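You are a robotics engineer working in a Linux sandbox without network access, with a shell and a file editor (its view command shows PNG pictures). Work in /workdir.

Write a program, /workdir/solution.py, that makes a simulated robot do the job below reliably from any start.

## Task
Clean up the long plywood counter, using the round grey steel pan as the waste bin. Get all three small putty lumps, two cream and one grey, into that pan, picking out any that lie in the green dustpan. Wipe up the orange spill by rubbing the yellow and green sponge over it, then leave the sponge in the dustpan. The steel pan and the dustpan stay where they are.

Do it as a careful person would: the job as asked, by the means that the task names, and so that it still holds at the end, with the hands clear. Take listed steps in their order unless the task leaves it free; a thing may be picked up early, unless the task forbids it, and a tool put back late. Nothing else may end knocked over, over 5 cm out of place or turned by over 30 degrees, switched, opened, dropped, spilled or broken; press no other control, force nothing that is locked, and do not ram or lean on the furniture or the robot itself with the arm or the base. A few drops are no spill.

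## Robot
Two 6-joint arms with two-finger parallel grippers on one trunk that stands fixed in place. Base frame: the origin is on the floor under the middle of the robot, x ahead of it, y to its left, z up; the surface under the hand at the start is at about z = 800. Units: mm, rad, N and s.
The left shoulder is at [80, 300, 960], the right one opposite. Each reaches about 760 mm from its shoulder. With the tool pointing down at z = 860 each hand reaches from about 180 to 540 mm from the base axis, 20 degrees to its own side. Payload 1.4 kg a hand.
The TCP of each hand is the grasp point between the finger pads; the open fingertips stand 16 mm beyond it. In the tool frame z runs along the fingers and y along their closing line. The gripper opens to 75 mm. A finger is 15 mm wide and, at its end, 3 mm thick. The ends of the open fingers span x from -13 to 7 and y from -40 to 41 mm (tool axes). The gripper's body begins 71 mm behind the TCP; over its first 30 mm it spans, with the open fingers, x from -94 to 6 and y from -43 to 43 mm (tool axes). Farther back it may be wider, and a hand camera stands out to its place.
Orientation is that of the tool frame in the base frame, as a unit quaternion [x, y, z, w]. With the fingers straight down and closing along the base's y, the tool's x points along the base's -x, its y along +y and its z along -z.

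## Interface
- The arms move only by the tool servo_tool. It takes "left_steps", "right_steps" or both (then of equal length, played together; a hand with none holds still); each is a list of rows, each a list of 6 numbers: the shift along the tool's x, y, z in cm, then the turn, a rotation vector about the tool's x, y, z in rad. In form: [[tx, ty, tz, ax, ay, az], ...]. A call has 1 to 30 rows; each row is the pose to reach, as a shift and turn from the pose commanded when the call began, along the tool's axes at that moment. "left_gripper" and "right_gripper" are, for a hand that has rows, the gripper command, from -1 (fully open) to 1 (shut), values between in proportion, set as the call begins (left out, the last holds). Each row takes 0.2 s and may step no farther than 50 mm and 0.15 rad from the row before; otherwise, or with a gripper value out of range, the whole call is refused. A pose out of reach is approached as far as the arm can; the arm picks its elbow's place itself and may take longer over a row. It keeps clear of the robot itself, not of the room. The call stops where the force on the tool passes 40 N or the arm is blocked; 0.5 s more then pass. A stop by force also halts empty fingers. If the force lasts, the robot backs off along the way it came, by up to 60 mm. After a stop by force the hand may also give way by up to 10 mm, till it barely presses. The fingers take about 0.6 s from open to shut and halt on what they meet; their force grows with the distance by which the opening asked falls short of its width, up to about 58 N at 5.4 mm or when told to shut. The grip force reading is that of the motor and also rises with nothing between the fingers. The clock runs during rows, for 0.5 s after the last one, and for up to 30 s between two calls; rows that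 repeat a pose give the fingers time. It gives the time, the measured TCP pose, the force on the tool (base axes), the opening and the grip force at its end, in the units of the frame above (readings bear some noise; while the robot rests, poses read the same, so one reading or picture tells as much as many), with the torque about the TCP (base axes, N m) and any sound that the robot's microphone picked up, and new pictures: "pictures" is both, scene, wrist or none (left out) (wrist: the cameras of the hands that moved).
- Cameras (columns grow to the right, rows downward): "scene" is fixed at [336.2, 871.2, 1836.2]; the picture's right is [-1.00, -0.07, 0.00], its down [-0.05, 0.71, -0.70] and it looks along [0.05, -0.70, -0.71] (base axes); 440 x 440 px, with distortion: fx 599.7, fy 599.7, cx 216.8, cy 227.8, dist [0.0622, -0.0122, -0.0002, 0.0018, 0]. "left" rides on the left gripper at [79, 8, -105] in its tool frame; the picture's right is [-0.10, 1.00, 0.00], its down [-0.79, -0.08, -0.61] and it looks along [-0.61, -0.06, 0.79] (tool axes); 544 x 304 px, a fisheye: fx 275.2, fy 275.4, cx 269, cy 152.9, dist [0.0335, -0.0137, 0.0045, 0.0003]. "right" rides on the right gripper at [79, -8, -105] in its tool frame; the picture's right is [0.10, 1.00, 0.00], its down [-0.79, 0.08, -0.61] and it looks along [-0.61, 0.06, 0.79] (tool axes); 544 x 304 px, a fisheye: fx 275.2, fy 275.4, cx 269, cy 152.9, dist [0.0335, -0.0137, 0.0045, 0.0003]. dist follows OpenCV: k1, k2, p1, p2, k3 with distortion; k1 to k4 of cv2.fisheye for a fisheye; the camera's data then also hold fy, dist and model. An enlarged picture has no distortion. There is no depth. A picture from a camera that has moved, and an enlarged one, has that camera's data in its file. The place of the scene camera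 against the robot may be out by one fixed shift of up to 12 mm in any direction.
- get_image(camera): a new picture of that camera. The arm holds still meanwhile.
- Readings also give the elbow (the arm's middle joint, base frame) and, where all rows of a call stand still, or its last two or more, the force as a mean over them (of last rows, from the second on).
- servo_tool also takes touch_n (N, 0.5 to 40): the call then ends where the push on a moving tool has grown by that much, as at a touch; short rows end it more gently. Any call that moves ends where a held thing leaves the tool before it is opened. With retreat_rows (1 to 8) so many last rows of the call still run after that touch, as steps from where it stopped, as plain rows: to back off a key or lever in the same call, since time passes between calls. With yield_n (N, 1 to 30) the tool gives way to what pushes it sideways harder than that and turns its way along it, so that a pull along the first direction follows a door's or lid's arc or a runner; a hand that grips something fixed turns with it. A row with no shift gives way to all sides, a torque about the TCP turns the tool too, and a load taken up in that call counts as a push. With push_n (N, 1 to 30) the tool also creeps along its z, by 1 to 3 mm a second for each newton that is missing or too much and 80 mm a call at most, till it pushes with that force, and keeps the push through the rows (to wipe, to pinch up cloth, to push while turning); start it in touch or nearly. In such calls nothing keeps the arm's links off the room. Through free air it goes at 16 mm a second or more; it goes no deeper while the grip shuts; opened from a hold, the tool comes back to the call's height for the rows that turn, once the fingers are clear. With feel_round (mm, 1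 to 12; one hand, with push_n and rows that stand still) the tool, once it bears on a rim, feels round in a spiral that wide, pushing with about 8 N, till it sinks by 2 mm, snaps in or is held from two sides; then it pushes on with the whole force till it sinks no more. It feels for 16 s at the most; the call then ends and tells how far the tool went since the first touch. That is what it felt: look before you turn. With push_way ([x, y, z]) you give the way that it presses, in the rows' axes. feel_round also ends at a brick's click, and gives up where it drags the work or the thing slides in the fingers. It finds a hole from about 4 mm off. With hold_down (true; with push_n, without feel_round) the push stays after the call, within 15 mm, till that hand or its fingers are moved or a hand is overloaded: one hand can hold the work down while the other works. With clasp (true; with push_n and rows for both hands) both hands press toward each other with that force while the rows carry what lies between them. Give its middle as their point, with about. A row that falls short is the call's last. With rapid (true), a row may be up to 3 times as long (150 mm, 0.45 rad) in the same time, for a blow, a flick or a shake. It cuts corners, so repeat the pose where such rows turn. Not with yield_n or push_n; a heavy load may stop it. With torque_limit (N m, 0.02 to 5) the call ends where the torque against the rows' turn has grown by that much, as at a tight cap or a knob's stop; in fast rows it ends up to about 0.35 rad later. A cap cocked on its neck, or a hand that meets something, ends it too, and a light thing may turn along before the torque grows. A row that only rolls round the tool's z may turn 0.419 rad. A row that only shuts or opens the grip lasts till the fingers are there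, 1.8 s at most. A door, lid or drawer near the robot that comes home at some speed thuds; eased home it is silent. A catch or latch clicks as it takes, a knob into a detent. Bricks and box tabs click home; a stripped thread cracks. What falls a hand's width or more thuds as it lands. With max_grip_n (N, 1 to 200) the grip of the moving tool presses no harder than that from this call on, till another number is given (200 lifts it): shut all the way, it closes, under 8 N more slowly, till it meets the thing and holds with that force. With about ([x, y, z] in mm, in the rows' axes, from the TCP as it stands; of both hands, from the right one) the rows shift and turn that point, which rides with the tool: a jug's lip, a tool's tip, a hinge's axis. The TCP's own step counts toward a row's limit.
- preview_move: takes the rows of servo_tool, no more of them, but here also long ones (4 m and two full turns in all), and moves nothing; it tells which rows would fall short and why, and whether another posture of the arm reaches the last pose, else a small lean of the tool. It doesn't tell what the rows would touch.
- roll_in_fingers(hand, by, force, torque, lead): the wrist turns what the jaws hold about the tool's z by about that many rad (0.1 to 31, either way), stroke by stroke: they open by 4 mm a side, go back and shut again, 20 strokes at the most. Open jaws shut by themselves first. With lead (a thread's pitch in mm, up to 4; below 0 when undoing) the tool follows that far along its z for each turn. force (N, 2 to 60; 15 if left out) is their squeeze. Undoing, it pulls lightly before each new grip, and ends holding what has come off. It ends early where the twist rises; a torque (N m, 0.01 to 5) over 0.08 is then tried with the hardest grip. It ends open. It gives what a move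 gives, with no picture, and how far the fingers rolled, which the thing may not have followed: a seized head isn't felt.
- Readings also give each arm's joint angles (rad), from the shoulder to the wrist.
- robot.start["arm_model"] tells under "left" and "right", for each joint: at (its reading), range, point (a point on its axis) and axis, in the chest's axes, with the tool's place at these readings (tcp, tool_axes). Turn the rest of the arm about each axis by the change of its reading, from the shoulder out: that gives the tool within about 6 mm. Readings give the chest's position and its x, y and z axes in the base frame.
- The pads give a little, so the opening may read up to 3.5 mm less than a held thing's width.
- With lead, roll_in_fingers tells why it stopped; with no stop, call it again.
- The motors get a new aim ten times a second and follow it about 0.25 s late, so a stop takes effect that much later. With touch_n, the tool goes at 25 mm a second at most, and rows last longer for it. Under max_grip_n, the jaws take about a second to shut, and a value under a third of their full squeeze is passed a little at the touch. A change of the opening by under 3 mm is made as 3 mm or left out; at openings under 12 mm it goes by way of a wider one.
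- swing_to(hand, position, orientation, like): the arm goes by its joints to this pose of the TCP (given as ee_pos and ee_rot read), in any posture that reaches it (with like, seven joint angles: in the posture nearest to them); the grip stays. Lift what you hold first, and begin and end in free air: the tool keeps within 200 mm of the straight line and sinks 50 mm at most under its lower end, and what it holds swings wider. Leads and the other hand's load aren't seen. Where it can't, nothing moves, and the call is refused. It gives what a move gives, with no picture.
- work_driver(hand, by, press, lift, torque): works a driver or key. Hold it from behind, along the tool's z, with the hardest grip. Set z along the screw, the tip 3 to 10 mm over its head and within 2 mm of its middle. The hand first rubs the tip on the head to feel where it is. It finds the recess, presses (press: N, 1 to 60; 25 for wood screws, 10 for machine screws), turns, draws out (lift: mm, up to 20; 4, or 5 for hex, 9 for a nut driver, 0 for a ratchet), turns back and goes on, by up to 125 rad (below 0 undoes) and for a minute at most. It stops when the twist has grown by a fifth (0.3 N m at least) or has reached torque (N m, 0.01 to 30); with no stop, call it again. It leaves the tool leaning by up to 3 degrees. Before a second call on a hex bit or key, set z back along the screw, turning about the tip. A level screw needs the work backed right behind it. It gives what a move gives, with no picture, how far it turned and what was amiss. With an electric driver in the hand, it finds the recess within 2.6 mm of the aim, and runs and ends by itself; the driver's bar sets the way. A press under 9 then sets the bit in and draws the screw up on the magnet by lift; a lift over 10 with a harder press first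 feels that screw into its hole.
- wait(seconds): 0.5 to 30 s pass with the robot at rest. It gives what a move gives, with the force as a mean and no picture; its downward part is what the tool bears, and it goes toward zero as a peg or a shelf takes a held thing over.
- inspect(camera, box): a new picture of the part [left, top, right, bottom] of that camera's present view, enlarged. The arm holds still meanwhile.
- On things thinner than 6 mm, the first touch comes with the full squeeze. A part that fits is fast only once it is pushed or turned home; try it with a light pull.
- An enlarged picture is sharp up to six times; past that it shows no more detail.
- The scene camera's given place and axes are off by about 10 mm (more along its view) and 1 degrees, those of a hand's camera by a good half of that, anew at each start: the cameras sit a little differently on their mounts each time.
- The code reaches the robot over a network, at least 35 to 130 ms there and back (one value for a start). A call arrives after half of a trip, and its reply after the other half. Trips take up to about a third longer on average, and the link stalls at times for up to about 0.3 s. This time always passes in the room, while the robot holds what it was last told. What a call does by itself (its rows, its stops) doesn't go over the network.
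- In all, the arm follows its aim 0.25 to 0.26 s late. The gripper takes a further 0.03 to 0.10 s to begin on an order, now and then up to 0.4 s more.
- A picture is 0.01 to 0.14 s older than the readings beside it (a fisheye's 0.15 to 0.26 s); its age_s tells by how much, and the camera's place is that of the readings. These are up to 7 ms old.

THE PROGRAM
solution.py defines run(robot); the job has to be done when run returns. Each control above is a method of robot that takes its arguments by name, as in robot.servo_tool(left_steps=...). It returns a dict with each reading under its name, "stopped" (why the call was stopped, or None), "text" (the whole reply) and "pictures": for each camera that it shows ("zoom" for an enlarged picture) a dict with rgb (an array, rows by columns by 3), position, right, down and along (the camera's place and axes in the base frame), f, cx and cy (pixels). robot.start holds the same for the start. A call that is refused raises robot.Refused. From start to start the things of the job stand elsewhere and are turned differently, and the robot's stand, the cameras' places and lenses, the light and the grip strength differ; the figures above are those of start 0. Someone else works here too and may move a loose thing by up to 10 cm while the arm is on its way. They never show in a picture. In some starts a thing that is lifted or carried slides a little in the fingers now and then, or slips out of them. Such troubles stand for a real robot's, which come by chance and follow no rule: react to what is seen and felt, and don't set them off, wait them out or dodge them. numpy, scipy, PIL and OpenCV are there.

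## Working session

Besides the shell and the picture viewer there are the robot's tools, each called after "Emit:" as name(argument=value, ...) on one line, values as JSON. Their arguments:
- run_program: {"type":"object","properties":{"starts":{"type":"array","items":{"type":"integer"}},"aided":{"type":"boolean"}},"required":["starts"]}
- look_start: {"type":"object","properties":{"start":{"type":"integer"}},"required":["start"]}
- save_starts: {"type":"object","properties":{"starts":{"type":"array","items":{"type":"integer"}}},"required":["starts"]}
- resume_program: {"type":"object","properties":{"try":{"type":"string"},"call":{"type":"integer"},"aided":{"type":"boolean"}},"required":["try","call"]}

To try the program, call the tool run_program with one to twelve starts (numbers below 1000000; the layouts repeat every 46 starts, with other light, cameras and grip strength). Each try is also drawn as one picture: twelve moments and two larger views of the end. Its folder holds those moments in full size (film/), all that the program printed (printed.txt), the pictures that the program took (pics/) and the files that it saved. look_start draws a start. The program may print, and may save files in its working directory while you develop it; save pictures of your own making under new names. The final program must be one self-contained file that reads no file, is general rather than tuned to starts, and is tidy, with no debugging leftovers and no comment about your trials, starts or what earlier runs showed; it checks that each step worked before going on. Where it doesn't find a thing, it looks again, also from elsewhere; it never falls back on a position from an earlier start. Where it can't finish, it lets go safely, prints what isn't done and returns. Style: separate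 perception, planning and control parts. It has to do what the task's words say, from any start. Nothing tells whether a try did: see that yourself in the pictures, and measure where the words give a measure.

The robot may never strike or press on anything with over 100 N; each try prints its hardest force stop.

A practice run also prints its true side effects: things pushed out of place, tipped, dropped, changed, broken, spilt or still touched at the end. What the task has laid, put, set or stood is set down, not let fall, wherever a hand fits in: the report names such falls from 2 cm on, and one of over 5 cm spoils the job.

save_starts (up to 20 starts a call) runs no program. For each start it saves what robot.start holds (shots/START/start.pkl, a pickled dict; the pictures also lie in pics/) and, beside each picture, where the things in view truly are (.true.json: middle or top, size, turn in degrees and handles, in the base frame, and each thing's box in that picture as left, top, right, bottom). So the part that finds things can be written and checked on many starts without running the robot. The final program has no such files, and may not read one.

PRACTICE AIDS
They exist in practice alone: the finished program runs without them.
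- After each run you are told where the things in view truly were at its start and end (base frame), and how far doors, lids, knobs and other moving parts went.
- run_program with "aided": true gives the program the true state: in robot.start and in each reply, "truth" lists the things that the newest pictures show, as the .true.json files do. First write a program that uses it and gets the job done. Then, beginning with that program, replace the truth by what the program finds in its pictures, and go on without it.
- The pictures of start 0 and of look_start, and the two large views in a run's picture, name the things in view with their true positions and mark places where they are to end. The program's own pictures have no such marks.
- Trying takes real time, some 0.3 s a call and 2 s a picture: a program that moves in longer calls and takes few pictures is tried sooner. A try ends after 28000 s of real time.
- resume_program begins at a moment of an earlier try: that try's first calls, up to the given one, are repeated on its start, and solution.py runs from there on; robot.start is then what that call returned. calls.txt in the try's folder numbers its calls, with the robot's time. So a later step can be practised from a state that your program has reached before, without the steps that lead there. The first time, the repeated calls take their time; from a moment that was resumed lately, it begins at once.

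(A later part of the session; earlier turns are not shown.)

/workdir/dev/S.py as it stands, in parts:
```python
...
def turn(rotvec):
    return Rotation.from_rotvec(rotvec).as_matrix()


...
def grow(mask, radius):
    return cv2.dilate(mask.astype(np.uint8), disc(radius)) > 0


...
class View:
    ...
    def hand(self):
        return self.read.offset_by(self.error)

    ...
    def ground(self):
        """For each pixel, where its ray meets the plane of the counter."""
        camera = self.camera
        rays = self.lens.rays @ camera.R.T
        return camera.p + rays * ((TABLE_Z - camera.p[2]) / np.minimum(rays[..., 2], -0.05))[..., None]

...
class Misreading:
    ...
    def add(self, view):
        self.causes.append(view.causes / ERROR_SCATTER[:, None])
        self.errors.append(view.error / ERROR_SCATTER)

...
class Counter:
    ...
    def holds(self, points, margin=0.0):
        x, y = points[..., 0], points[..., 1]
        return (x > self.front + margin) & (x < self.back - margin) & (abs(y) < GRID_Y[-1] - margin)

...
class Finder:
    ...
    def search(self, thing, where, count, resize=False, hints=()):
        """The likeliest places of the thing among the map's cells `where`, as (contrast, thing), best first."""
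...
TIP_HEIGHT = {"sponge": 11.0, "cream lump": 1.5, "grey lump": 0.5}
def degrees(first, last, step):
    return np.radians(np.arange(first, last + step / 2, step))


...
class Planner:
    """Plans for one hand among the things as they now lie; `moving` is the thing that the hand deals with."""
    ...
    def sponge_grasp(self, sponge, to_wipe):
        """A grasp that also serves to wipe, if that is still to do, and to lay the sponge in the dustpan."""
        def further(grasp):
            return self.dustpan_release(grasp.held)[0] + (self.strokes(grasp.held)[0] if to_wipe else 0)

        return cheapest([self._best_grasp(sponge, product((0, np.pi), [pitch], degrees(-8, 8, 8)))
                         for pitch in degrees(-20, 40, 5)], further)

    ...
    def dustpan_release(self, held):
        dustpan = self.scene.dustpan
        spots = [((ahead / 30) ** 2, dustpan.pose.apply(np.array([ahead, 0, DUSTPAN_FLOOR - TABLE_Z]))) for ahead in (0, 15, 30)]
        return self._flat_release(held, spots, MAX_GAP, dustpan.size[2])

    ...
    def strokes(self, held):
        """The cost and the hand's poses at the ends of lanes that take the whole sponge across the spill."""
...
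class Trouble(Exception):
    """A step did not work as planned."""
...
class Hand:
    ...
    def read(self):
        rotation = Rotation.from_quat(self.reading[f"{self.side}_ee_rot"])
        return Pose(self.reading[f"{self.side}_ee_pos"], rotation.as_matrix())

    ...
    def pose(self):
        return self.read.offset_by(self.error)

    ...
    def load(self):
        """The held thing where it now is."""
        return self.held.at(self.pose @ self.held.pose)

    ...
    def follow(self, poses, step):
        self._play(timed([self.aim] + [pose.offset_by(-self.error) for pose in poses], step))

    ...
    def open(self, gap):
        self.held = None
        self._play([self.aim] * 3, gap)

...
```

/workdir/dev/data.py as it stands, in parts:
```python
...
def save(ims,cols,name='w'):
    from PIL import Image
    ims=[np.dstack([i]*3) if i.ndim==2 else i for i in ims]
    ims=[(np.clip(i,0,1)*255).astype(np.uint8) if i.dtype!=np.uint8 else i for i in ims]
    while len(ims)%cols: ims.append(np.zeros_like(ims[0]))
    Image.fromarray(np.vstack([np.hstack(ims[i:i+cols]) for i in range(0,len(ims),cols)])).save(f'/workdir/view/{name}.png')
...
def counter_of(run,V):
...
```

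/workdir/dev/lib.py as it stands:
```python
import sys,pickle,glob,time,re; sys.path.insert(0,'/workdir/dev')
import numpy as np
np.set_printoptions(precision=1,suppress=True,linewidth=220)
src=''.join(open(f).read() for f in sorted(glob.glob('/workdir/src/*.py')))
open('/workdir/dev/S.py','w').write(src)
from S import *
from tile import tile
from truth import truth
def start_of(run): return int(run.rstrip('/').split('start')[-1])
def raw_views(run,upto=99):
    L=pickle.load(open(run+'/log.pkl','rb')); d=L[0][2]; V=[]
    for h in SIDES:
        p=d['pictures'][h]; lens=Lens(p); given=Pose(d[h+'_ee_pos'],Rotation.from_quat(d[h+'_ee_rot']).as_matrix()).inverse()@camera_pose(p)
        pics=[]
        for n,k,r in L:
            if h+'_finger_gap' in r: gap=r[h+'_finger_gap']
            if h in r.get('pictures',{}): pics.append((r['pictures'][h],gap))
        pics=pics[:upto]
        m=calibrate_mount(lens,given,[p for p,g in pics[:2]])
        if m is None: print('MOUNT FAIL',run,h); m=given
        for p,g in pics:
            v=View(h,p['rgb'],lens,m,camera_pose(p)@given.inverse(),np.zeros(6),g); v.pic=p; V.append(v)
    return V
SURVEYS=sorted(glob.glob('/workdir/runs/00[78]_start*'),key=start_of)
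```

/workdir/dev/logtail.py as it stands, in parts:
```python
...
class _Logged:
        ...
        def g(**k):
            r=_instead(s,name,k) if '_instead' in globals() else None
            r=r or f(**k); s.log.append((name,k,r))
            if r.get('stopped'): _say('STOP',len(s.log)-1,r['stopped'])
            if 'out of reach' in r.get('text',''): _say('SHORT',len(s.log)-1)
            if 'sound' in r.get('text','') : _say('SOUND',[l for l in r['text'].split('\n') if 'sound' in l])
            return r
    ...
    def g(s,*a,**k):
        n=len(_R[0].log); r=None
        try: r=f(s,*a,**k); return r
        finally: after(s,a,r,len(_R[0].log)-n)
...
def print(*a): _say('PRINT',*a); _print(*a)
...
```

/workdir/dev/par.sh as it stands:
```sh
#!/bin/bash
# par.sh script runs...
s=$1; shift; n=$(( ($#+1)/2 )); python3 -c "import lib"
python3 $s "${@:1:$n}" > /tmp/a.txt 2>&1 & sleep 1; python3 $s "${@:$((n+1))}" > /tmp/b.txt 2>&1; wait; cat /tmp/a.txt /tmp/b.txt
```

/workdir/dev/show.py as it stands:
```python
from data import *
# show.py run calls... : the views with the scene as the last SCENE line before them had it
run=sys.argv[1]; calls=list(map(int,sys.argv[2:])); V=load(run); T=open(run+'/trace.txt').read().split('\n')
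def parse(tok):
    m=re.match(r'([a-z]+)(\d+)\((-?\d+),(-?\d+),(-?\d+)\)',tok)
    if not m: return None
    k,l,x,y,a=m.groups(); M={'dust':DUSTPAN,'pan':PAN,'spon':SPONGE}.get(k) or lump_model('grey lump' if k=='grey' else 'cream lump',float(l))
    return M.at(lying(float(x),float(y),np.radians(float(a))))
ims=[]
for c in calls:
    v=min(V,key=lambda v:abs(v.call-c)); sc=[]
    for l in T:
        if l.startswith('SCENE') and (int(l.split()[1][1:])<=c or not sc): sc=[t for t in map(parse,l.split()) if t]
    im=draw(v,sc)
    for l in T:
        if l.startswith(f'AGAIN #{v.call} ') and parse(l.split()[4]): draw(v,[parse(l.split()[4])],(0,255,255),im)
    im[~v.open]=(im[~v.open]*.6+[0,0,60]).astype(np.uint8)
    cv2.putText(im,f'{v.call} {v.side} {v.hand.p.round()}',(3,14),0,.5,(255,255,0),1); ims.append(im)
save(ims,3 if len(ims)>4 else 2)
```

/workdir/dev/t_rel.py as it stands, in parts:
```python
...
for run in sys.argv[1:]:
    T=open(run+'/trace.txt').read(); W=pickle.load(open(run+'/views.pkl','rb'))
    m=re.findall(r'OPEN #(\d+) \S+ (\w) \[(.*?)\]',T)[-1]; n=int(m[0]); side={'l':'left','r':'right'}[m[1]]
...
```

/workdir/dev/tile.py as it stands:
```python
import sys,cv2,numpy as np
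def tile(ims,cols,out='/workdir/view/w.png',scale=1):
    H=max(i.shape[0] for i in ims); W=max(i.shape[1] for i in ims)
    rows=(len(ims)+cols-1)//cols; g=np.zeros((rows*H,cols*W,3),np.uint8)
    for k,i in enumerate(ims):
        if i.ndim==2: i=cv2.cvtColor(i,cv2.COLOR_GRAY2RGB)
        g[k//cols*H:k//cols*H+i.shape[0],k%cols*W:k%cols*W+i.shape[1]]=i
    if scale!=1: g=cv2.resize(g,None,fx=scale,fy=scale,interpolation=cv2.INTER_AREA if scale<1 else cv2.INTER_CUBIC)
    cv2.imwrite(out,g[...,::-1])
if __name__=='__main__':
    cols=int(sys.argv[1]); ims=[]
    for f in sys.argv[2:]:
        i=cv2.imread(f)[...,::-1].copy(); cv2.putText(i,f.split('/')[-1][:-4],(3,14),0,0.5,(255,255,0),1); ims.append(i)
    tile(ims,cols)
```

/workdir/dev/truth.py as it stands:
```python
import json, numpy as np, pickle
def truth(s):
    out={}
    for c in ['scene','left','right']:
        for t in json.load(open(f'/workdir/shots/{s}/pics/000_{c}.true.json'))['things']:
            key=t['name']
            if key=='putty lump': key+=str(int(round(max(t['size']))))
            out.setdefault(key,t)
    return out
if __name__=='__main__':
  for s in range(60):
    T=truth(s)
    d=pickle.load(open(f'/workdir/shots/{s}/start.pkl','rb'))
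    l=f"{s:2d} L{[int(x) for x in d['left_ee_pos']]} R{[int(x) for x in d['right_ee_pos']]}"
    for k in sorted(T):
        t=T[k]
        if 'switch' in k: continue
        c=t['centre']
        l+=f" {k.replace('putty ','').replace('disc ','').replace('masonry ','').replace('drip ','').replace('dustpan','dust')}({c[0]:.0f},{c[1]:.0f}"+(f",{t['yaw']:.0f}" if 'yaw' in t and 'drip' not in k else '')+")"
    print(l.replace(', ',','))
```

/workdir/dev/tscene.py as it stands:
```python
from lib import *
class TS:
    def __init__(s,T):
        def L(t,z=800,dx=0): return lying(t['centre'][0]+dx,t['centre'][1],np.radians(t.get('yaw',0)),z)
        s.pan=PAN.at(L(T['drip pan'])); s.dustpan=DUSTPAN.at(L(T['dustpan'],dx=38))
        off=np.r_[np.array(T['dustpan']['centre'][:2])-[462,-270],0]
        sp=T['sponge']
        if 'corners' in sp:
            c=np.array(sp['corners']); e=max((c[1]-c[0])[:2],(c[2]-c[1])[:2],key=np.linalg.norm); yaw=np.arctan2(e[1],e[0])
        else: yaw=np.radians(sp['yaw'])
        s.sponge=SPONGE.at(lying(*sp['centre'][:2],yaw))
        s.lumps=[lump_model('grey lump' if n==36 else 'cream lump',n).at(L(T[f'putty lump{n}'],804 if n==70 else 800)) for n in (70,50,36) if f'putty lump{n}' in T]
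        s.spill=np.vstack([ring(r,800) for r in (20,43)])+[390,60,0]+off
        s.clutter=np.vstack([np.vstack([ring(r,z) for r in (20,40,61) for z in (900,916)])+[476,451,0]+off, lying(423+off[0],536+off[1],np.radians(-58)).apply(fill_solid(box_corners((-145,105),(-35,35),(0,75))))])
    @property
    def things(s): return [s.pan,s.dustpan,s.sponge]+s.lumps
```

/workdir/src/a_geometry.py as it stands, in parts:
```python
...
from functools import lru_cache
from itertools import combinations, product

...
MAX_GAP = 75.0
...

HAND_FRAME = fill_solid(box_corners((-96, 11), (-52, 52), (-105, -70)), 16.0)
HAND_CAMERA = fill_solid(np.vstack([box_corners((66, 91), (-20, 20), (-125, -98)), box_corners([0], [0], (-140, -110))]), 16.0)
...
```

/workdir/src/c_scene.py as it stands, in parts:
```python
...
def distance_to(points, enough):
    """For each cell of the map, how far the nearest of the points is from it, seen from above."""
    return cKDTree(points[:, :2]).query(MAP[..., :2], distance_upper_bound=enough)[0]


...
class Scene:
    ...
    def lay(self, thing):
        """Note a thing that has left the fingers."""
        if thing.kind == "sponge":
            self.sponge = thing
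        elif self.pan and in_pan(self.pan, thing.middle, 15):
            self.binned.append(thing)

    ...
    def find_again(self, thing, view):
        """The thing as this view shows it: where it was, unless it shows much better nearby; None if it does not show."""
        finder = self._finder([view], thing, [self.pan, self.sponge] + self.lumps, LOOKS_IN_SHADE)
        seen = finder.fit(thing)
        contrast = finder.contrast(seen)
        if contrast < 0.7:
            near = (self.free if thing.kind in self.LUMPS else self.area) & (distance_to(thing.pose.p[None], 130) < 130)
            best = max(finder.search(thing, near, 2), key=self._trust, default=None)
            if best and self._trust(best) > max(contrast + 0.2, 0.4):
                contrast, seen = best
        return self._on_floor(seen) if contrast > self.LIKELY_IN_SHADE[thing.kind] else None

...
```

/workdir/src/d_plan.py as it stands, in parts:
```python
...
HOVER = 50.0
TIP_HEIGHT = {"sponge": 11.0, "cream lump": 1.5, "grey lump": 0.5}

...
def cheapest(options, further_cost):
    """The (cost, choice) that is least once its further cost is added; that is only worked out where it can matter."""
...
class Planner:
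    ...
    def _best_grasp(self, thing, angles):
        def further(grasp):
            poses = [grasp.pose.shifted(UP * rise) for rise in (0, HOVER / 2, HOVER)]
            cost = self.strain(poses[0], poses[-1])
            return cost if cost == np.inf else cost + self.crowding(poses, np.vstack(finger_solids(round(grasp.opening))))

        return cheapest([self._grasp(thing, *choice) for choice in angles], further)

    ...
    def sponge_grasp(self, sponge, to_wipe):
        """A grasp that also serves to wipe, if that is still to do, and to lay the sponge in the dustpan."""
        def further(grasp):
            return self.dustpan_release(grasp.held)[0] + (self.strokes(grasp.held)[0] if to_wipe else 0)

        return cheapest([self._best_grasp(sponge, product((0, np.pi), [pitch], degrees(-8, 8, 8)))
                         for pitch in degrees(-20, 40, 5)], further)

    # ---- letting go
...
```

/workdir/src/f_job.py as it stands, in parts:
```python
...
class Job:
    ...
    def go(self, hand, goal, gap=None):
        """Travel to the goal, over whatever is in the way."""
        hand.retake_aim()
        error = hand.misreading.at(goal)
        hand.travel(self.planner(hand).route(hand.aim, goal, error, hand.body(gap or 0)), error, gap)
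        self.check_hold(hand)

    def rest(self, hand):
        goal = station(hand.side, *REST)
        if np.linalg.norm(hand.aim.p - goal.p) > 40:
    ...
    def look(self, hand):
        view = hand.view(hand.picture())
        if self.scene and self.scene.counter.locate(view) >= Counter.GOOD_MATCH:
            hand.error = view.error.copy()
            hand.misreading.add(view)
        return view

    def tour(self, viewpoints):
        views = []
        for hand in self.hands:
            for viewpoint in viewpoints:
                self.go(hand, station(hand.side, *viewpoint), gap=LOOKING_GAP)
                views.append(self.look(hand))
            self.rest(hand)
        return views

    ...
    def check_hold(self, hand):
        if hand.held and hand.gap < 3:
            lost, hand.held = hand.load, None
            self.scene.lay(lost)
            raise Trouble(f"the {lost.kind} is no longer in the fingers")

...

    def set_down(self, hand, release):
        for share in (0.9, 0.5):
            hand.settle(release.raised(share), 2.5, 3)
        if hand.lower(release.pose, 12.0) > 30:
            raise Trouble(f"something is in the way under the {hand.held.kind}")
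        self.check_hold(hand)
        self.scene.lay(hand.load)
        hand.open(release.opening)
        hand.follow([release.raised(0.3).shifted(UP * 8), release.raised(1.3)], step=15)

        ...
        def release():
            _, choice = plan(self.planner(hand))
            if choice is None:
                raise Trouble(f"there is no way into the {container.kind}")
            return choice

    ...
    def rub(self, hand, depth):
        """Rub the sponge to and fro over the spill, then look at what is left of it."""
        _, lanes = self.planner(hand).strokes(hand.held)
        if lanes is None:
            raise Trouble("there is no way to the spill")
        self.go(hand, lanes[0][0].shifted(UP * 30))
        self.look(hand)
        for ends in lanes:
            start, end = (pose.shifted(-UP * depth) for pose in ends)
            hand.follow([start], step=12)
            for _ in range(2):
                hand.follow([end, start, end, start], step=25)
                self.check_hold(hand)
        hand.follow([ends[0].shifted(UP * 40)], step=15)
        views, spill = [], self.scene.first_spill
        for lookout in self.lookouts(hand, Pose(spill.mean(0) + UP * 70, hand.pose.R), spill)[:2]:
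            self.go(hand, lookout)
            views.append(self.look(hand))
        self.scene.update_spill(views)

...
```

View /workdir/view/w.png

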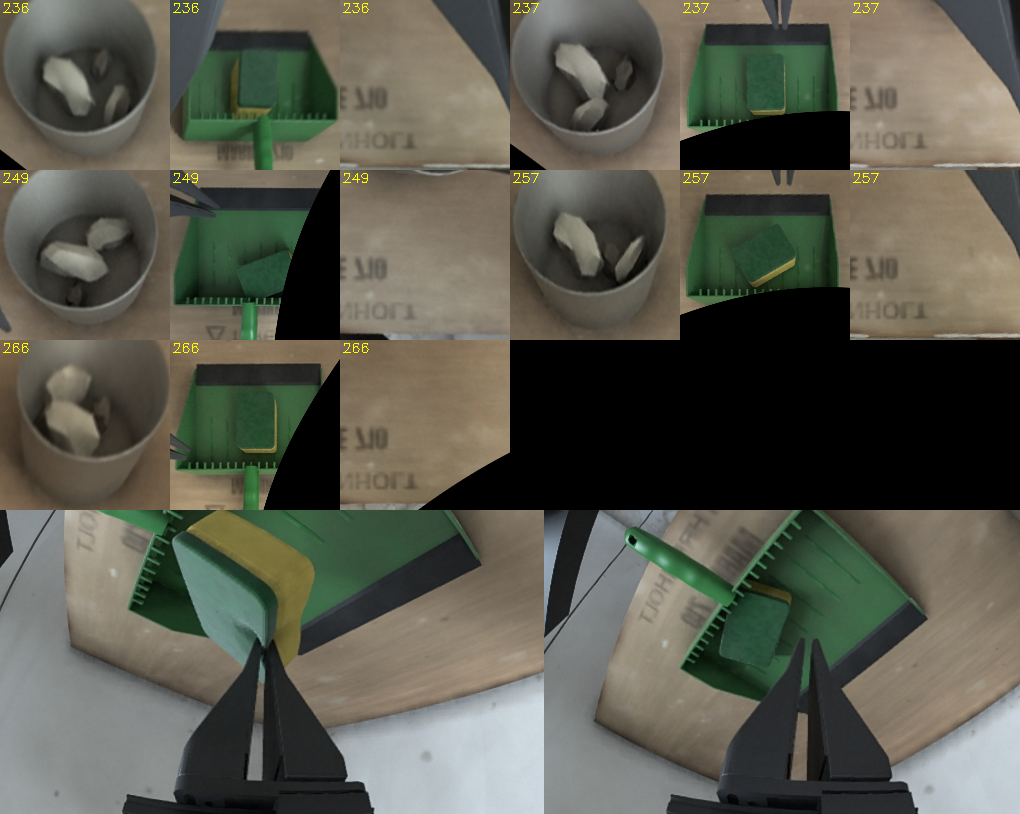

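```bash
cd /workdir/dev; cat > t_gap.py <<'E'
from lib import *
for run in sys.argv[1:]:
    T=open(run+'/trace.txt').read(); L=T.split('\n')
    i=max(i for i,l in enumerate(L) if l.startswith('SQUEEZE'))
    low=[l for l in L[:i] if 'lower' in l][-1]; n=int(L[i].split()[1][1:]); side={'l':'left','r':'right'}[L[i].split()[3]]
    log=pickle.load(open(run+'/log.pkl','rb')); R=Rotation.from_quat(log[n][2][side+'_ee_rot']).as_matrix()
    W=[w for w in pickle.load(open(run+'/views.pkl','rb')) if w['call']<n][-1]; R=turn(W['error'][3:])@R
    print(run[8:],f'pitch {np.degrees(np.arcsin(R[2,0])):3.0f} lean {np.degrees(np.arcsin(R[2,1])):3.0f}',low[low.index('miss'):],re.search(r'\[.*?\]',L[i])[0].split()[-1],'gaps',*[round(float(m[1])) for l in L[i:] if (m:=re.search(r'(?:SQU|follow).* gap (\S+)',l))][:-1],'| lagz',*[round(float(m[1].split()[-1])) for l in L[i:] if (m:=re.search(r'follow.* lag \[(.*?)\]',l))][2:7],flush=True)
E
python3 t_gap.py ../runs/01[568]_start* ../runs/02[123]_*; python3 show.py ../runs/023_start236 51 54; cp ../view/w.png /tmp/a.png; python3 show.py ../runs/023_start249 86 89; python3 -c "
from PIL import Image; import numpy as np
Image.fromarray(np.vstack([np.array(Image.open(f)) for f in ('/tmp/a.png','../view/w.png')])).save('../view/w.png')"; grep -E "SEARCH 1 |AGAIN" ../runs/023_start236/trace.txt | head -8;  grep -E "SEARCH 1 |AGAIN" ../runs/023_start249/trace.txt | sed -n 4,14p
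```

```text
015_start101 pitch -15 lean  -0 miss [0.4 1.2 3.2] 824.9] gaps 36 34 34 34 34 34 34 34 34 34 34 34 34 34 34 34 34 75 75 4 4 4 4 4 4 4 57 4 4 4 4 4 4 4 4 4 4 4 4 4 4 4 4 4 4 4 4 4 4 4 4 4 4 4 4 4 4 4 4 4 | lagz -13 -9 -9 -10 -9
015_start102 pitch -25 lean   0 miss [-1.6  0.2 -0.4] 827.5] gaps 36 30 28 28 28 28 28 28 28 28 28 28 27 27 27 27 27 27 75 75 4 4 4 4 4 4 4 45 4 4 4 4 4 | lagz -13 -16 -16 -16 -15
016_start104 pitch -25 lean  -0 miss [-2.7 -0.4  3.9] 824.8] gaps 25 25 25 25 25 25 25 25 25 25 25 25 25 25 25 25 | lagz -11 -11 -11 -11 -11
016_start105 pitch -25 lean   0 miss [ 0.2 -0.5  0.4] 828.6] gaps 33 26 27 27 27 27 27 27 26 | lagz -14 -14 -14 -13 -12
016_start121 pitch -20 lean  -0 miss [-0.2  0.1 -0.7] 829.2] gaps 34 28 27 27 27 27 27 27 27 | lagz -13 -13 -12 -12 -12
016_start126 pitch -30 lean   0 miss [0.2 0.3 1.4] ] gaps 30 24 24 24 24 24 24 24 23 24 23 23 24 23 23 23 | lagz -16 -16 -16 -16 -15
016_start135 pitch -25 lean   0 miss [ 0.5 -0.4  0.5] 825.7] gaps 36 29 29 29 29 29 29 29 29 | lagz -13 -13 -12 -12 -12
016_start97 pitch -30 lean  -0 miss [0.4 1.6 0.8] ] gaps 33 28 27 27 27 27 27 27 27 | lagz -11 -12 -13 -12 -11
018_start150 pitch -30 lean  -7 miss [ 0.3 -0.5 -0.5] 832.1] gaps 32 29 29 29 29 29 29 29 29 29 29 29 | lagz -13 -13 -12 -13 -13
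018_start151 pitch -25 lean  -0 miss [-0.6  0.6  0.6] 826.4] gaps 36 29 28 28 28 28 28 28 28 | lagz -13 -13 -13 -13 -12
018_start152 pitch -30 lean  -0 miss [ 0.7 -0.5  0.7] 826.7] gaps 35 33 33 33 33 33 33 33 33 33 33 33 | lagz -13 -13 -12 -12 -12
018_start153 pitch -10 lean   0 miss [-1.   0.4  0.9] ] gaps 39 36 36 36 36 36 36 36 36 36 36 36 | lagz -9 -9 -10 -9 -9
018_start154 pitch -20 lean  -0 miss [ 0.1 -0.5 -1. ] 827.1] gaps 36 33 34 34 34 34 34 34 33 | lagz -11 -11 -11 -11 -10
021_start255 pitch -30 lean   0 miss [ 0.4 -0.6  0.6] 827.5] gaps 35 32 32 32 32 32 32 32 32 | lagz -10 -9 -11 -10 -11
022_start230 pitch -25 lean   0 miss [-0.3  0.5 -0.1] 827.8] gaps 35 32 32 32 32 32 32 32 32 | lagz -9 -9 -11 -9 -9
022_start231 pitch -19 lean  -0 miss [1.2 1.5 1.5] 827.1] gaps 36 34 34 34 34 34 34 34 34 34 34 34 | lagz -10 -9 -11 -10 -10
022_start232 pitch -20 lean  -0 miss [1.3 0.9 2.4] 826.5] gaps 36 34 34 34 34 34 34 34 34 34 34 34 | lagz -10 -10 -11 -10 -10
022_start233 pitch -10 lean  -1 miss [ 0.1 -0.   0.3] 825.2] gaps 38 36 36 36 36 36 36 36 36 | lagz -11 -11 -10 -9 -10
022_start234 pitch -25 lean  -0 miss [ 0.2 -0.6  0.4] 827.3] gaps 35 28 28 28 28 28 28 28 28 | lagz -12 -12 -10 -11 -12
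023_start236 pitch -15 lean   0 miss [0.5 0.5 0.9] 824.9] gaps 37 34 34 34 34 34 34 34 34 | lagz -11 -11 -9 -10 -10
023_start237 pitch -15 lean  -0 miss [-0.5 -0.   1. ] 827.4] gaps 37 30 28 28 28 28 28 28 28 | lagz -10 -10 -11 -10 -10
023_start249 pitch -25 lean  -7 miss [-0.5 -1.4  0.1] 832.6] gaps 29 25 3 3 3 3 3 3 3 3 3 4 | lagz -14 -14 -16 -14 -14
023_start257 pitch -26 lean  -8 miss [0.1 0.2 0.2] ] gaps 32 28 28 28 28 28 28 28 28 | lagz -12 -12 -12 -12 -12
023_start266 pitch -20 lean   0 miss [-0.1  0.2  1.7] 824.5] gaps 38 35 35 35 35 35 35 35 35 35 35 35 | lagz -10 -11 -10 -11 -11
  SEARCH 1 0.57 grey36(428,282,138) 0.17 grey36(392,190,87)
AGAIN #47 grey36(428,280,148) -> grey36(428,282,143) 0.57
  SEARCH 1 0.67 grey36(527,200,56) 0.04 grey36(522,312,28)
AGAIN #51 grey36(428,282,143) -> grey36(527,200,56) 0.67
  SEARCH 1 0.69 grey36(431,276,-41) 0.07 grey36(624,126,92)
AGAIN #54 grey36(527,200,56) -> grey36(431,276,-41) 0.69
  SEARCH 1 0.57 grey36(428,282,143) 0.19 grey36(392,191,92)
AGAIN #58 grey36(431,276,-41) -> grey36(428,282,-41) 0.57
AGAIN #51 grey36(422,362,-90) -> grey36(422,362,-92) 0.50
AGAIN #64 pan138(529,132,0) -> pan138(528,134,0) 0.80
  SEARCH 1 0.46 crea50(334,221,-86) 0.10 crea50(301,170,70)
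AGAIN #82 crea50(333,220,-85) -> crea50(333,220,-88) 0.46
  SEARCH 1 0.70 crea50(362,99,5) 0.43 crea50(334,220,92)
AGAIN #86 crea50(333,220,-88) -> crea50(362,99,5) 0.70
  SEARCH 1 0.77 crea50(334,220,-89) 0.06 crea50(324,164,148)
AGAIN #89 crea50(362,99,5) -> crea50(334,220,-89) 0.77
  SEARCH 1 0.47 crea50(334,221,94) 0.03 crea50(298,124,-9)
AGAIN #93 crea50(334,220,-89) -> crea50(334,221,-86) 0.47
  SEARCH 1 0.58 crea50(353,118,0) 0.37 crea50(334,222,85)
```

View /workdir/view/w.png

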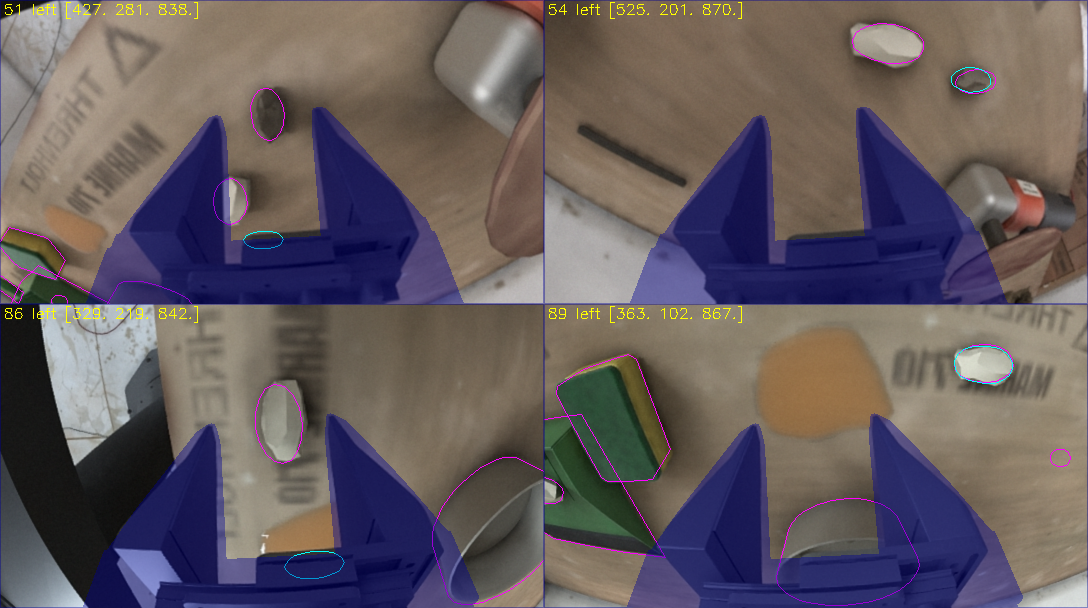

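```bash
cd /workdir/dev; ls; cat t_plan.py 2>/dev/null | head -50; cat truthscene.py | head -40
```

```text
S.py
again.py
base.py
boxpose.py
build.sh
calls.py
cam.py
chroma.py
data.py
e1.py
e2.py
e3.py
e4.py
e5.py
e6.py
endview.py
err.pkl
inject.py
lib.py
locate.py
logtail.py
map.pkl
mkcache.py
moves.py
odd.py
par.sh
sheet.py
sheetw.py
shift.py
show.py
startviews.py
t_abs.py
t_ba.py
t_clut.py
t_clut2.py
t_col.py
t_col2.py
t_col3.py
t_edge.py
t_err.py
t_err2.py
t_find.py
t_gap.py
t_grey.py
t_grey2.py
t_grey3.py
t_grey4.py
t_grey5.py
t_grey6.py
t_h2.py
t_hover.py
t_hover2.py
t_lag.py
t_loc.py
t_loc2.py
t_mem.py
t_pan.py
t_plan.py
t_plan2.py
t_rel.py
t_scene.py
t_shape.py
t_sp.py
t_sp2.py
t_x.py
tile.py
tips.py
tmap.py
tmap2.py
truth.py
truthscene.py
tscene.py
from tscene import *
def ang(R):
    e=Rotation.from_matrix(R@np.diag([-1,1,-1.])).as_euler('xyz',degrees=True); return f'y{e[2]:.0f} p{-e[1]:.0f} l{e[0]:.0f}'
for s in (map(int,sys.argv[1:]) if sys.argv[1:] else range(46)):
    try: sc=TS(truth(s))
    except KeyError as e: print(s,'missing',e); continue
    t=time.time(); out=[]
    sc.lumps.reverse()
    for i,l in enumerate(list(sc.lumps)):
        side='right' if l.pose.p[1]<0 else 'left'; P=Planner(side,np.zeros(6),sc,l)
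        c,g=P.lump_grasp(l)
        if g is None: out.append(f'{l.size[0]:.0f} NOGRASP'); continue
        tw=np.degrees(np.arccos(min(1,abs(g.pose.R[:,1]@l.pose.R[:,1]))))
        c2,r=P.pan_release(g.held,l.size[1])
        out.append(f'{l.size[0]:.0f}: {c:.1f} tw{tw:.0f} {ang(g.pose.R)} q{joints_for(side,g.pose)[2]:.1f}' *int(c>1.5)+(' NOREL' if r is None else f' >{c2:.1f} t{np.degrees(np.arccos(-r.pose.R[2,2])):.0f} q{joints_for(side,r.pose)[2]:.1f} f{(r.pose.apply(g.held.points))[:,2].min()-803:.0f}'*int(c2>4)))
        if r: sc.lumps[i]=l.at(r.pose@g.held.pose)
    t1=time.time()-t; P=Planner('right',np.zeros(6),sc,sc.sponge); c,g=P.sponge_grasp(sc.sponge,True)
    if g is None: out.append('NOSPONGE')
    else:
        cw,w=P.strokes(g.held); cd,r=P.dustpan_release(g.held)
        out.append(f'S {c-cw-cd:.1f} {ang(g.pose.R)} w{cw:.1f} n{len(w)} q{min(joints_for("right",p)[2] for l in w for p in l):.1f} d{cd:.1f} {ang(r.pose.R)}')
    print(s,f'{t1:.0f}+{time.time()-t-t1:.0f}s',*out,sep=' | ',flush=True)

TRUTH={}
def _note(r):
    for t in r.get('truth',[]):
        k=t['name']
        if k=='putty lump': k+=str(min((36,50,70),key=lambda n:abs(n-max(t['size']))))
        TRUTH[k]=t
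def _thing(k):
    t=TRUTH[k]; c=t['centre']
    if k=='sponge':
        q=np.array(t['corners']); e=max((q[1]-q[0])[:2],(q[2]-q[1])[:2],key=np.linalg.norm); return SPONGE.at(lying(c[0],c[1],np.arctan2(e[1],e[0])))
    y=np.radians(t.get('yaw',0))
    if k=='drip pan': return PAN.at(lying(c[0],c[1]))
    if k=='dustpan': return DUSTPAN.at(lying(c[0],c[1],y)@Pose([38,0,0],np.eye(3)))
    n=int(k[-2:]); return lump_model('grey lump' if n==36 else 'cream lump',n).at(lying(c[0],c[1],y,t['foot_top_z'][0]))
class Scene:
    def __init__(s): s.pan=s.dustpan=s.sponge=None; s.lumps=[]; s.binned=[]; s.clutter=np.zeros((0,3))
    @property
    def things(s): return [t for t in [s.pan,s.dustpan,s.sponge]+s.lumps+s.binned if t]
    def update(s,views,counter):
        s.pan,s.dustpan,s.sponge=map(_thing,('drip pan','dustpan','sponge'))
        s.lumps=[l for l in (_thing(f'putty lump{n}') for n in (70,50,36)) if not in_pan(s.pan,l.pose.p)]
        off=np.r_[np.array(TRUTH['dustpan']['centre'][:2])-[462,-270],0]
        s.spill=np.vstack([ring(r,800) for r in (20,43)])+[390,60,0]+off
        s.clutter=np.vstack([np.vstack([ring(r,z) for r in (20,40,61) for z in (900,916)])+[476,451,0]+off, lying(423+off[0],536+off[1],np.radians(-58)).apply(fill_solid(box_corners((-145,105),(-35,35),(0,75))))])
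    def take(s,t):
        s.lumps=[l for l in s.lumps if l is not t]
        if t is s.sponge: s.sponge=None
    def find_again(s,t,views):
        n=_thing({'pan':'drip pan','sponge':'sponge','dustpan':'dustpan'}.get(t.kind) or f'putty lump{t.size[0]:.0f}')
        if np.cos(n.yaw-t.yaw)<0: n.pose=n.pose@Pose([0,0,0],turn(UP*np.pi))
        return n
```

```bash
cd /workdir/dev; cat tscene.py; cat > t_plan3.py <<'E'
from tscene import *
import S
def ang(R): return f'p{np.degrees(np.arcsin(R[2,0])):.0f} l{np.degrees(np.arcsin(R[2,1])):.0f}'
d0=S.degrees
for s in map(int,sys.argv[1:]):
    try: sc=TS(truth(s))
    except KeyError as e: print(s,'missing',e); continue
    sc.lumps=[]; out=[]
    for tip,lean in ((11,8),(8,4),(8,0)):
        S.TIP_HEIGHT['sponge']=tip; S.degrees=lambda a,b,c:(d0(-lean,lean,lean or 1) if (a,b,c)==(-8,8,8) else d0(a,b,c))
        P=Planner('right',np.zeros(6),sc,sc.sponge); c,g=P.sponge_grasp(sc.sponge,True)
        if g is None: out.append('NOSPONGE'); continue
        cw,w=P.strokes(g.held); cd,r=P.dustpan_release(g.held)
        out.append(f'{c-cw-cd:.1f}+{cw:.1f}+{cd:.1f} {ang(g.pose.R)}')
    print(s,*out,sep=' | ',flush=True)
E
time ./par.sh t_plan3.py $(seq 0 45)
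```

```text
from lib import *
class TS:
    def __init__(s,T):
        def L(t,z=800,dx=0): return lying(t['centre'][0]+dx,t['centre'][1],np.radians(t.get('yaw',0)),z)
        s.pan=PAN.at(L(T['drip pan'])); s.dustpan=DUSTPAN.at(L(T['dustpan'],dx=38))
        off=np.r_[np.array(T['dustpan']['centre'][:2])-[462,-270],0]
        sp=T['sponge']
        if 'corners' in sp:
            c=np.array(sp['corners']); e=max((c[1]-c[0])[:2],(c[2]-c[1])[:2],key=np.linalg.norm); yaw=np.arctan2(e[1],e[0])
        else: yaw=np.radians(sp['yaw'])
        s.sponge=SPONGE.at(lying(*sp['centre'][:2],yaw))
        s.lumps=[lump_model('grey lump' if n==36 else 'cream lump',n).at(L(T[f'putty lump{n}'],804 if n==70 else 800)) for n in (70,50,36) if f'putty lump{n}' in T]
        s.spill=np.vstack([ring(r,800) for r in (20,43)])+[390,60,0]+off
        s.clutter=np.vstack([np.vstack([ring(r,z) for r in (20,40,61) for z in (900,916)])+[476,451,0]+off, lying(423+off[0],536+off[1],np.radians(-58)).apply(fill_solid(box_corners((-145,105),(-35,35),(0,75))))])
    @property
    def things(s): return [s.pan,s.dustpan,s.sponge]+s.lumps
0 | 0.3+0.0+0.3 p-25 l0 | 0.3+0.0+0.5 p-25 l0 | 0.3+0.0+0.5 p-25 l0
1 | 0.1+0.0+0.0 p-15 l0 | 0.1+0.0+0.0 p-15 l0 | 0.1+0.0+0.0 p-15 l0
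2 | 0.2+0.0+0.0 p-20 l0 | 0.2+0.0+0.0 p-20 l0 | 0.2+0.0+0.0 p-20 l0
3 | 0.0+0.0+0.0 p-10 l0 | 0.0+0.0+0.0 p-10 l0 | 0.0+0.0+0.0 p-10 l0
4 | 0.2+0.0+0.0 p-20 l0 | 0.2+0.0+0.0 p-20 l0 | 0.2+0.0+0.0 p-20 l0
5 | 0.4+0.0+2.1 p-30 l0 | 0.3+2.1+0.5 p-25 l0 | 0.3+2.1+0.5 p-25 l0
6 | 0.0+0.0+0.0 p-10 l0 | 0.0+0.0+0.0 p-10 l0 | 0.0+0.0+0.0 p-10 l0
7 | 0.0+0.0+0.0 p-10 l0 | 0.0+0.0+0.0 p-10 l0 | 0.0+0.0+0.0 p-10 l0
8 | 0.0+0.0+0.0 p-10 l-0 | 0.0+0.0+0.0 p-10 l-0 | 0.0+0.0+0.0 p-10 l-0
9 | 0.0+0.0+0.0 p-10 l0 | 0.0+0.0+0.0 p-10 l0 | 0.0+0.0+0.0 p-10 l0
10 | 0.3+0.0+0.1 p-25 l0 | 0.3+0.0+0.1 p-25 l0 | 0.3+0.0+0.1 p-25 l0
11 | 0.2+0.0+0.0 p-20 l-0 | 0.2+0.0+0.0 p-20 l-0 | 0.2+0.0+0.0 p-20 l-0
12 | 0.2+0.5+0.0 p-20 l0 | 0.2+0.4+0.0 p-20 l0 | 0.2+0.4+0.0 p-20 l0
13 | 0.3+0.0+0.3 p-25 l0 | 0.3+0.0+0.5 p-25 l0 | 0.3+0.0+0.5 p-25 l0
14 | 0.3+0.0+0.1 p-25 l0 | 0.3+0.0+0.1 p-25 l0 | 0.3+0.0+0.1 p-25 l0
15 | 0.0+0.0+0.0 p-10 l0 | 0.0+0.0+0.0 p-10 l0 | 0.0+0.0+0.0 p-10 l0
16 | 0.2+0.0+0.0 p-20 l-0 | 0.2+0.0+0.0 p-20 l-0 | 0.2+0.0+0.0 p-20 l-0
17 | 0.1+0.0+0.0 p-15 l0 | 0.1+0.0+0.0 p-15 l0 | 0.1+0.0+0.0 p-15 l0
18 | 0.0+0.0+0.0 p0 l0 | 0.0+0.0+0.0 p0 l0 | 0.0+0.0+0.0 p0 l0
19 | 4.1+0.0+0.1 p-25 l-7 | 5.4+0.0+0.2 p-25 l-4 | 9.1+0.0+0.5 p-30 l0
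20 | 0.0+0.0+0.0 p-10 l0 | 0.0+0.0+0.0 p-10 l0 | 0.0+0.0+0.0 p-10 l0
21 | 0.3+0.0+0.1 p-25 l0 | 0.3+0.0+0.1 p-25 l0 | 0.3+0.0+0.1 p-25 l0
22 | 0.1+0.0+0.0 p-15 l0 | 0.1+0.0+0.0 p-15 l0 | 0.1+0.0+0.0 p-15 l0
23 | 0.2+0.0+0.0 p-20 l0 | 0.2+0.0+0.0 p-20 l0 | 0.2+0.0+0.0 p-20 l0
24 | 0.1+0.0+0.0 p-15 l0 | 0.1+0.0+0.0 p-15 l0 | 0.1+0.0+0.0 p-15 l0
25 | 0.4+0.0+2.1 p-30 l0 | 0.3+2.1+0.5 p-25 l0 | 0.3+2.1+0.5 p-25 l0
26 | 0.0+0.0+0.0 p0 l0 | 0.0+0.0+0.0 p0 l0 | 0.0+0.0+0.0 p0 l0
27 | 1.1+0.0+0.0 p-25 l-7 | 1.7+0.0+0.2 p-25 l-4 | 4.4+0.0+0.0 p-20 l0
28 | 0.0+0.0+0.0 p-10 l0 | 0.0+0.0+0.0 p-10 l0 | 0.0+0.0+0.0 p-10 l0
29 | 0.2+0.0+0.0 p-20 l0 | 0.2+0.0+0.0 p-20 l0 | 0.2+0.0+0.0 p-20 l0
30 | 0.0+0.0+0.0 p-10 l0 | 0.0+0.0+0.0 p-10 l0 | 0.0+0.0+0.0 p-10 l0
31 | 0.3+0.0+0.3 p-25 l0 | 0.3+0.0+0.5 p-25 l0 | 0.3+0.0+0.5 p-25 l0
32 | 0.3+0.0+0.3 p-25 l0 | 0.3+0.0+0.5 p-25 l0 | 0.3+0.0+0.5 p-25 l0
33 | 0.2+0.0+0.0 p-20 l-0 | 0.2+0.0+0.0 p-20 l-0 | 0.2+0.0+0.0 p-20 l-0
34 | 0.4+0.4+2.1 p-30 l0 | 0.4+0.3+3.1 p-30 l0 | 0.4+0.3+3.1 p-30 l0
35 | 0.2+0.0+0.0 p-20 l-0 | 0.2+0.0+0.0 p-20 l-0 | 0.2+0.0+0.0 p-20 l-0
36 | 0.2+0.5+0.0 p-20 l0 | 0.2+0.4+0.0 p-20 l0 | 0.2+0.4+0.0 p-20 l0
37 | 0.0+0.0+0.0 p-10 l0 | 0.0+0.0+0.0 p-10 l0 | 0.0+0.0+0.0 p-10 l0
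38 | 0.2+0.0+0.0 p-20 l0 | 0.2+0.0+0.0 p-20 l0 | 0.2+0.0+0.0 p-20 l0
39 | 0.2+0.5+0.0 p-20 l-0 | 0.2+0.4+0.0 p-20 l-0 | 0.2+0.4+0.0 p-20 l-0
40 | 0.3+0.0+0.3 p-25 l0 | 0.3+0.0+0.5 p-25 l0 | 0.3+0.0+0.5 p-25 l0
41 | 0.5+0.0+0.2 p-25 l0 | 0.4+0.0+0.0 p-20 l-4 | 0.8+0.0+0.3 p-25 l0
42 | 0.2+0.0+0.0 p-20 l0 | 0.2+0.0+0.0 p-20 l0 | 0.2+0.0+0.0 p-20 l0
43 | 0.3+0.0+0.3 p-25 l0 | 0.3+0.0+0.5 p-25 l0 | 0.3+0.0+0.5 p-25 l0
44 | 0.3+0.0+0.1 p-25 l0 | 0.3+0.0+0.1 p-25 l0 | 0.3+0.0+0.1 p-25 l0
45 | 0.2+0.0+0.0 p-20 l0 | 0.2+0.0+0.0 p-20 l0 | 0.2+0.0+0.0 p-20 l0
real	0m51.805s
user	1m35.097s
sys	0m0.143s
```

```bash
cd /workdir; python3 - <<'E'
def rep(a,b):
    global s
    assert s.count(a)==1,(a,s.count(a)); s=s.replace(a,b)
p='src/a_geometry.py'; s=open(p).read()
rep('''(-105, -70)), 16.0)''','''(-105, -66)), 16.0)''')
open(p,'w').write(s)
p='src/d_plan.py'; s=open(p).read()
rep('''{"sponge": 11.0,''','''{"sponge": 8.0,''')
rep('''        return cheapest([self._best_grasp(sponge, product((0, np.pi), [pitch], degrees(-8, 8, 8)))
                         for pitch in degrees(-20, 40, 5)], further)
''','''        def option(pitch, lean):
            cost, grasp = self._best_grasp(sponge, product((0, np.pi), [pitch], [lean]))
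            return cost + (lean / 0.1) ** 4, grasp

        return cheapest(starmap(option, product(degrees(-20, 40, 5), degrees(-12, 12, 4))), further)
''')
open(p,'w').write(s)
p='src/a_geometry.py'; s=open(p).read()
rep('''import combinations, product''','''import combinations, product, starmap''')
open(p,'w').write(s)
p='src/f_job.py'; s=open(p).read()
rep('''        self.look(hand)
        for ends in lanes:''','''        self.look(hand)
        grip = hand.gap
        for ends in lanes:''')
rep('''                hand.follow([end, start, end, start], step=25)
                self.check_hold(hand)
''','''                hand.follow([end, start, end, start], step=25)
                self.check_hold(hand)
                if hand.gap < grip / 2:
                    hand.follow([ends[0]], step=12)
                    self.release(hand, MAX_GAP)
                    raise Trouble("the sponge has rolled over in the fingers")
''')
rep('''        self.check_hold(hand)
        self.scene.lay(hand.load)
        hand.open(release.opening)
''','''        self.check_hold(hand)
        self.release(hand, release.opening)
''')
rep('''    def set_down(self, hand, release):''','''    def release(self, hand, opening):
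        self.scene.lay(hand.load)
        hand.open(opening)

    def set_down(self, hand, release):''')
s=s.replace('self.release(hand,','self.unhand(hand,').replace('def release(self, hand, opening)','def unhand(self, hand, opening)')
open(p,'w').write(s)
p='src/c_scene.py'; s=open(p).read()
rep('''(distance_to(thing.pose.p[None], 130) < 130)''','''(distance_to(thing.pose.p[None], 120) < 120)''')
open(p,'w').write(s)
E
cd dev; sed -i 's/for tip,lean in .*/for tip,lean in ((8,0),):/' t_plan3.py; time python3 t_plan3.py 19 27 41 5 34 0
cat > t_leak.py <<'E'
from data import *
# share of hand-coloured pixels in a thin band just outside the hand mask, over the counter, in close views
worst=[]
for run in sys.argv[1:]:
    V=load(run); C=counter_of(run,V); calls={int(c) for c in re.findall(r'AGAIN #(\d+) (?:grey|crea[45])',open(run+'/trace.txt').read())}
    for v in V:
        if v.call not in calls: continue
        band=grow(~v.open,3)&v.open&C.holds(v.ground(),25); band[:5]=band[-5:]=False; band[:,:5]=band[:,-5:]=False
        bad=band&(v.warm<-.17)&(abs(v.green)<.08)
        im=v.rgb.copy(); im[~v.open]=(im[~v.open]*.6+[0,0,60]).astype(np.uint8); im[bad]=(255,0,0); cv2.putText(im,f'{run[8:]} {v.call}',(3,14),0,.5,(255,255,0),1)
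        worst.append((bad.sum(),run,im))
worst.sort(key=lambda w:-w[0]); print([w[0] for w in worst[:30]]); seen=set(); ims=[]
for n,r,im in worst:
    if r not in seen: seen.add(r); ims.append(im)
save(ims[:4],2)
E
python3 t_leak.py ../runs/02[123]_* ../runs/016*
```

```text
19 | 5.7+0.0+0.2 p-25 l-4
27 | 1.9+0.0+0.2 p-25 l-4
41 | 0.7+0.0+0.0 p-20 l-4
5 | 0.3+2.1+0.5 p-25 l0
34 | 0.8+0.3+2.5 p-30 l3
0 | 0.3+0.0+0.5 p-25 l0
[np.int64(227), np.int64(196), np.int64(177), np.int64(130), np.int64(122), np.int64(116), np.int64(102), np.int64(101), np.int64(97), np.int64(96), np.int64(94), np.int64(85), np.int64(80), np.int64(79), np.int64(78), np.int64(76), np.int64(75), np.int64(75), np.int64(69), np.int64(64), np.int64(63), np.int64(62), np.int64(56), np.int64(55), np.int64(53), np.int64(42), np.int64(41), np.int64(40), np.int64(40), np.int64(40)]
real	0m12.937s
user	0m13.101s
sys	0m0.035s
```

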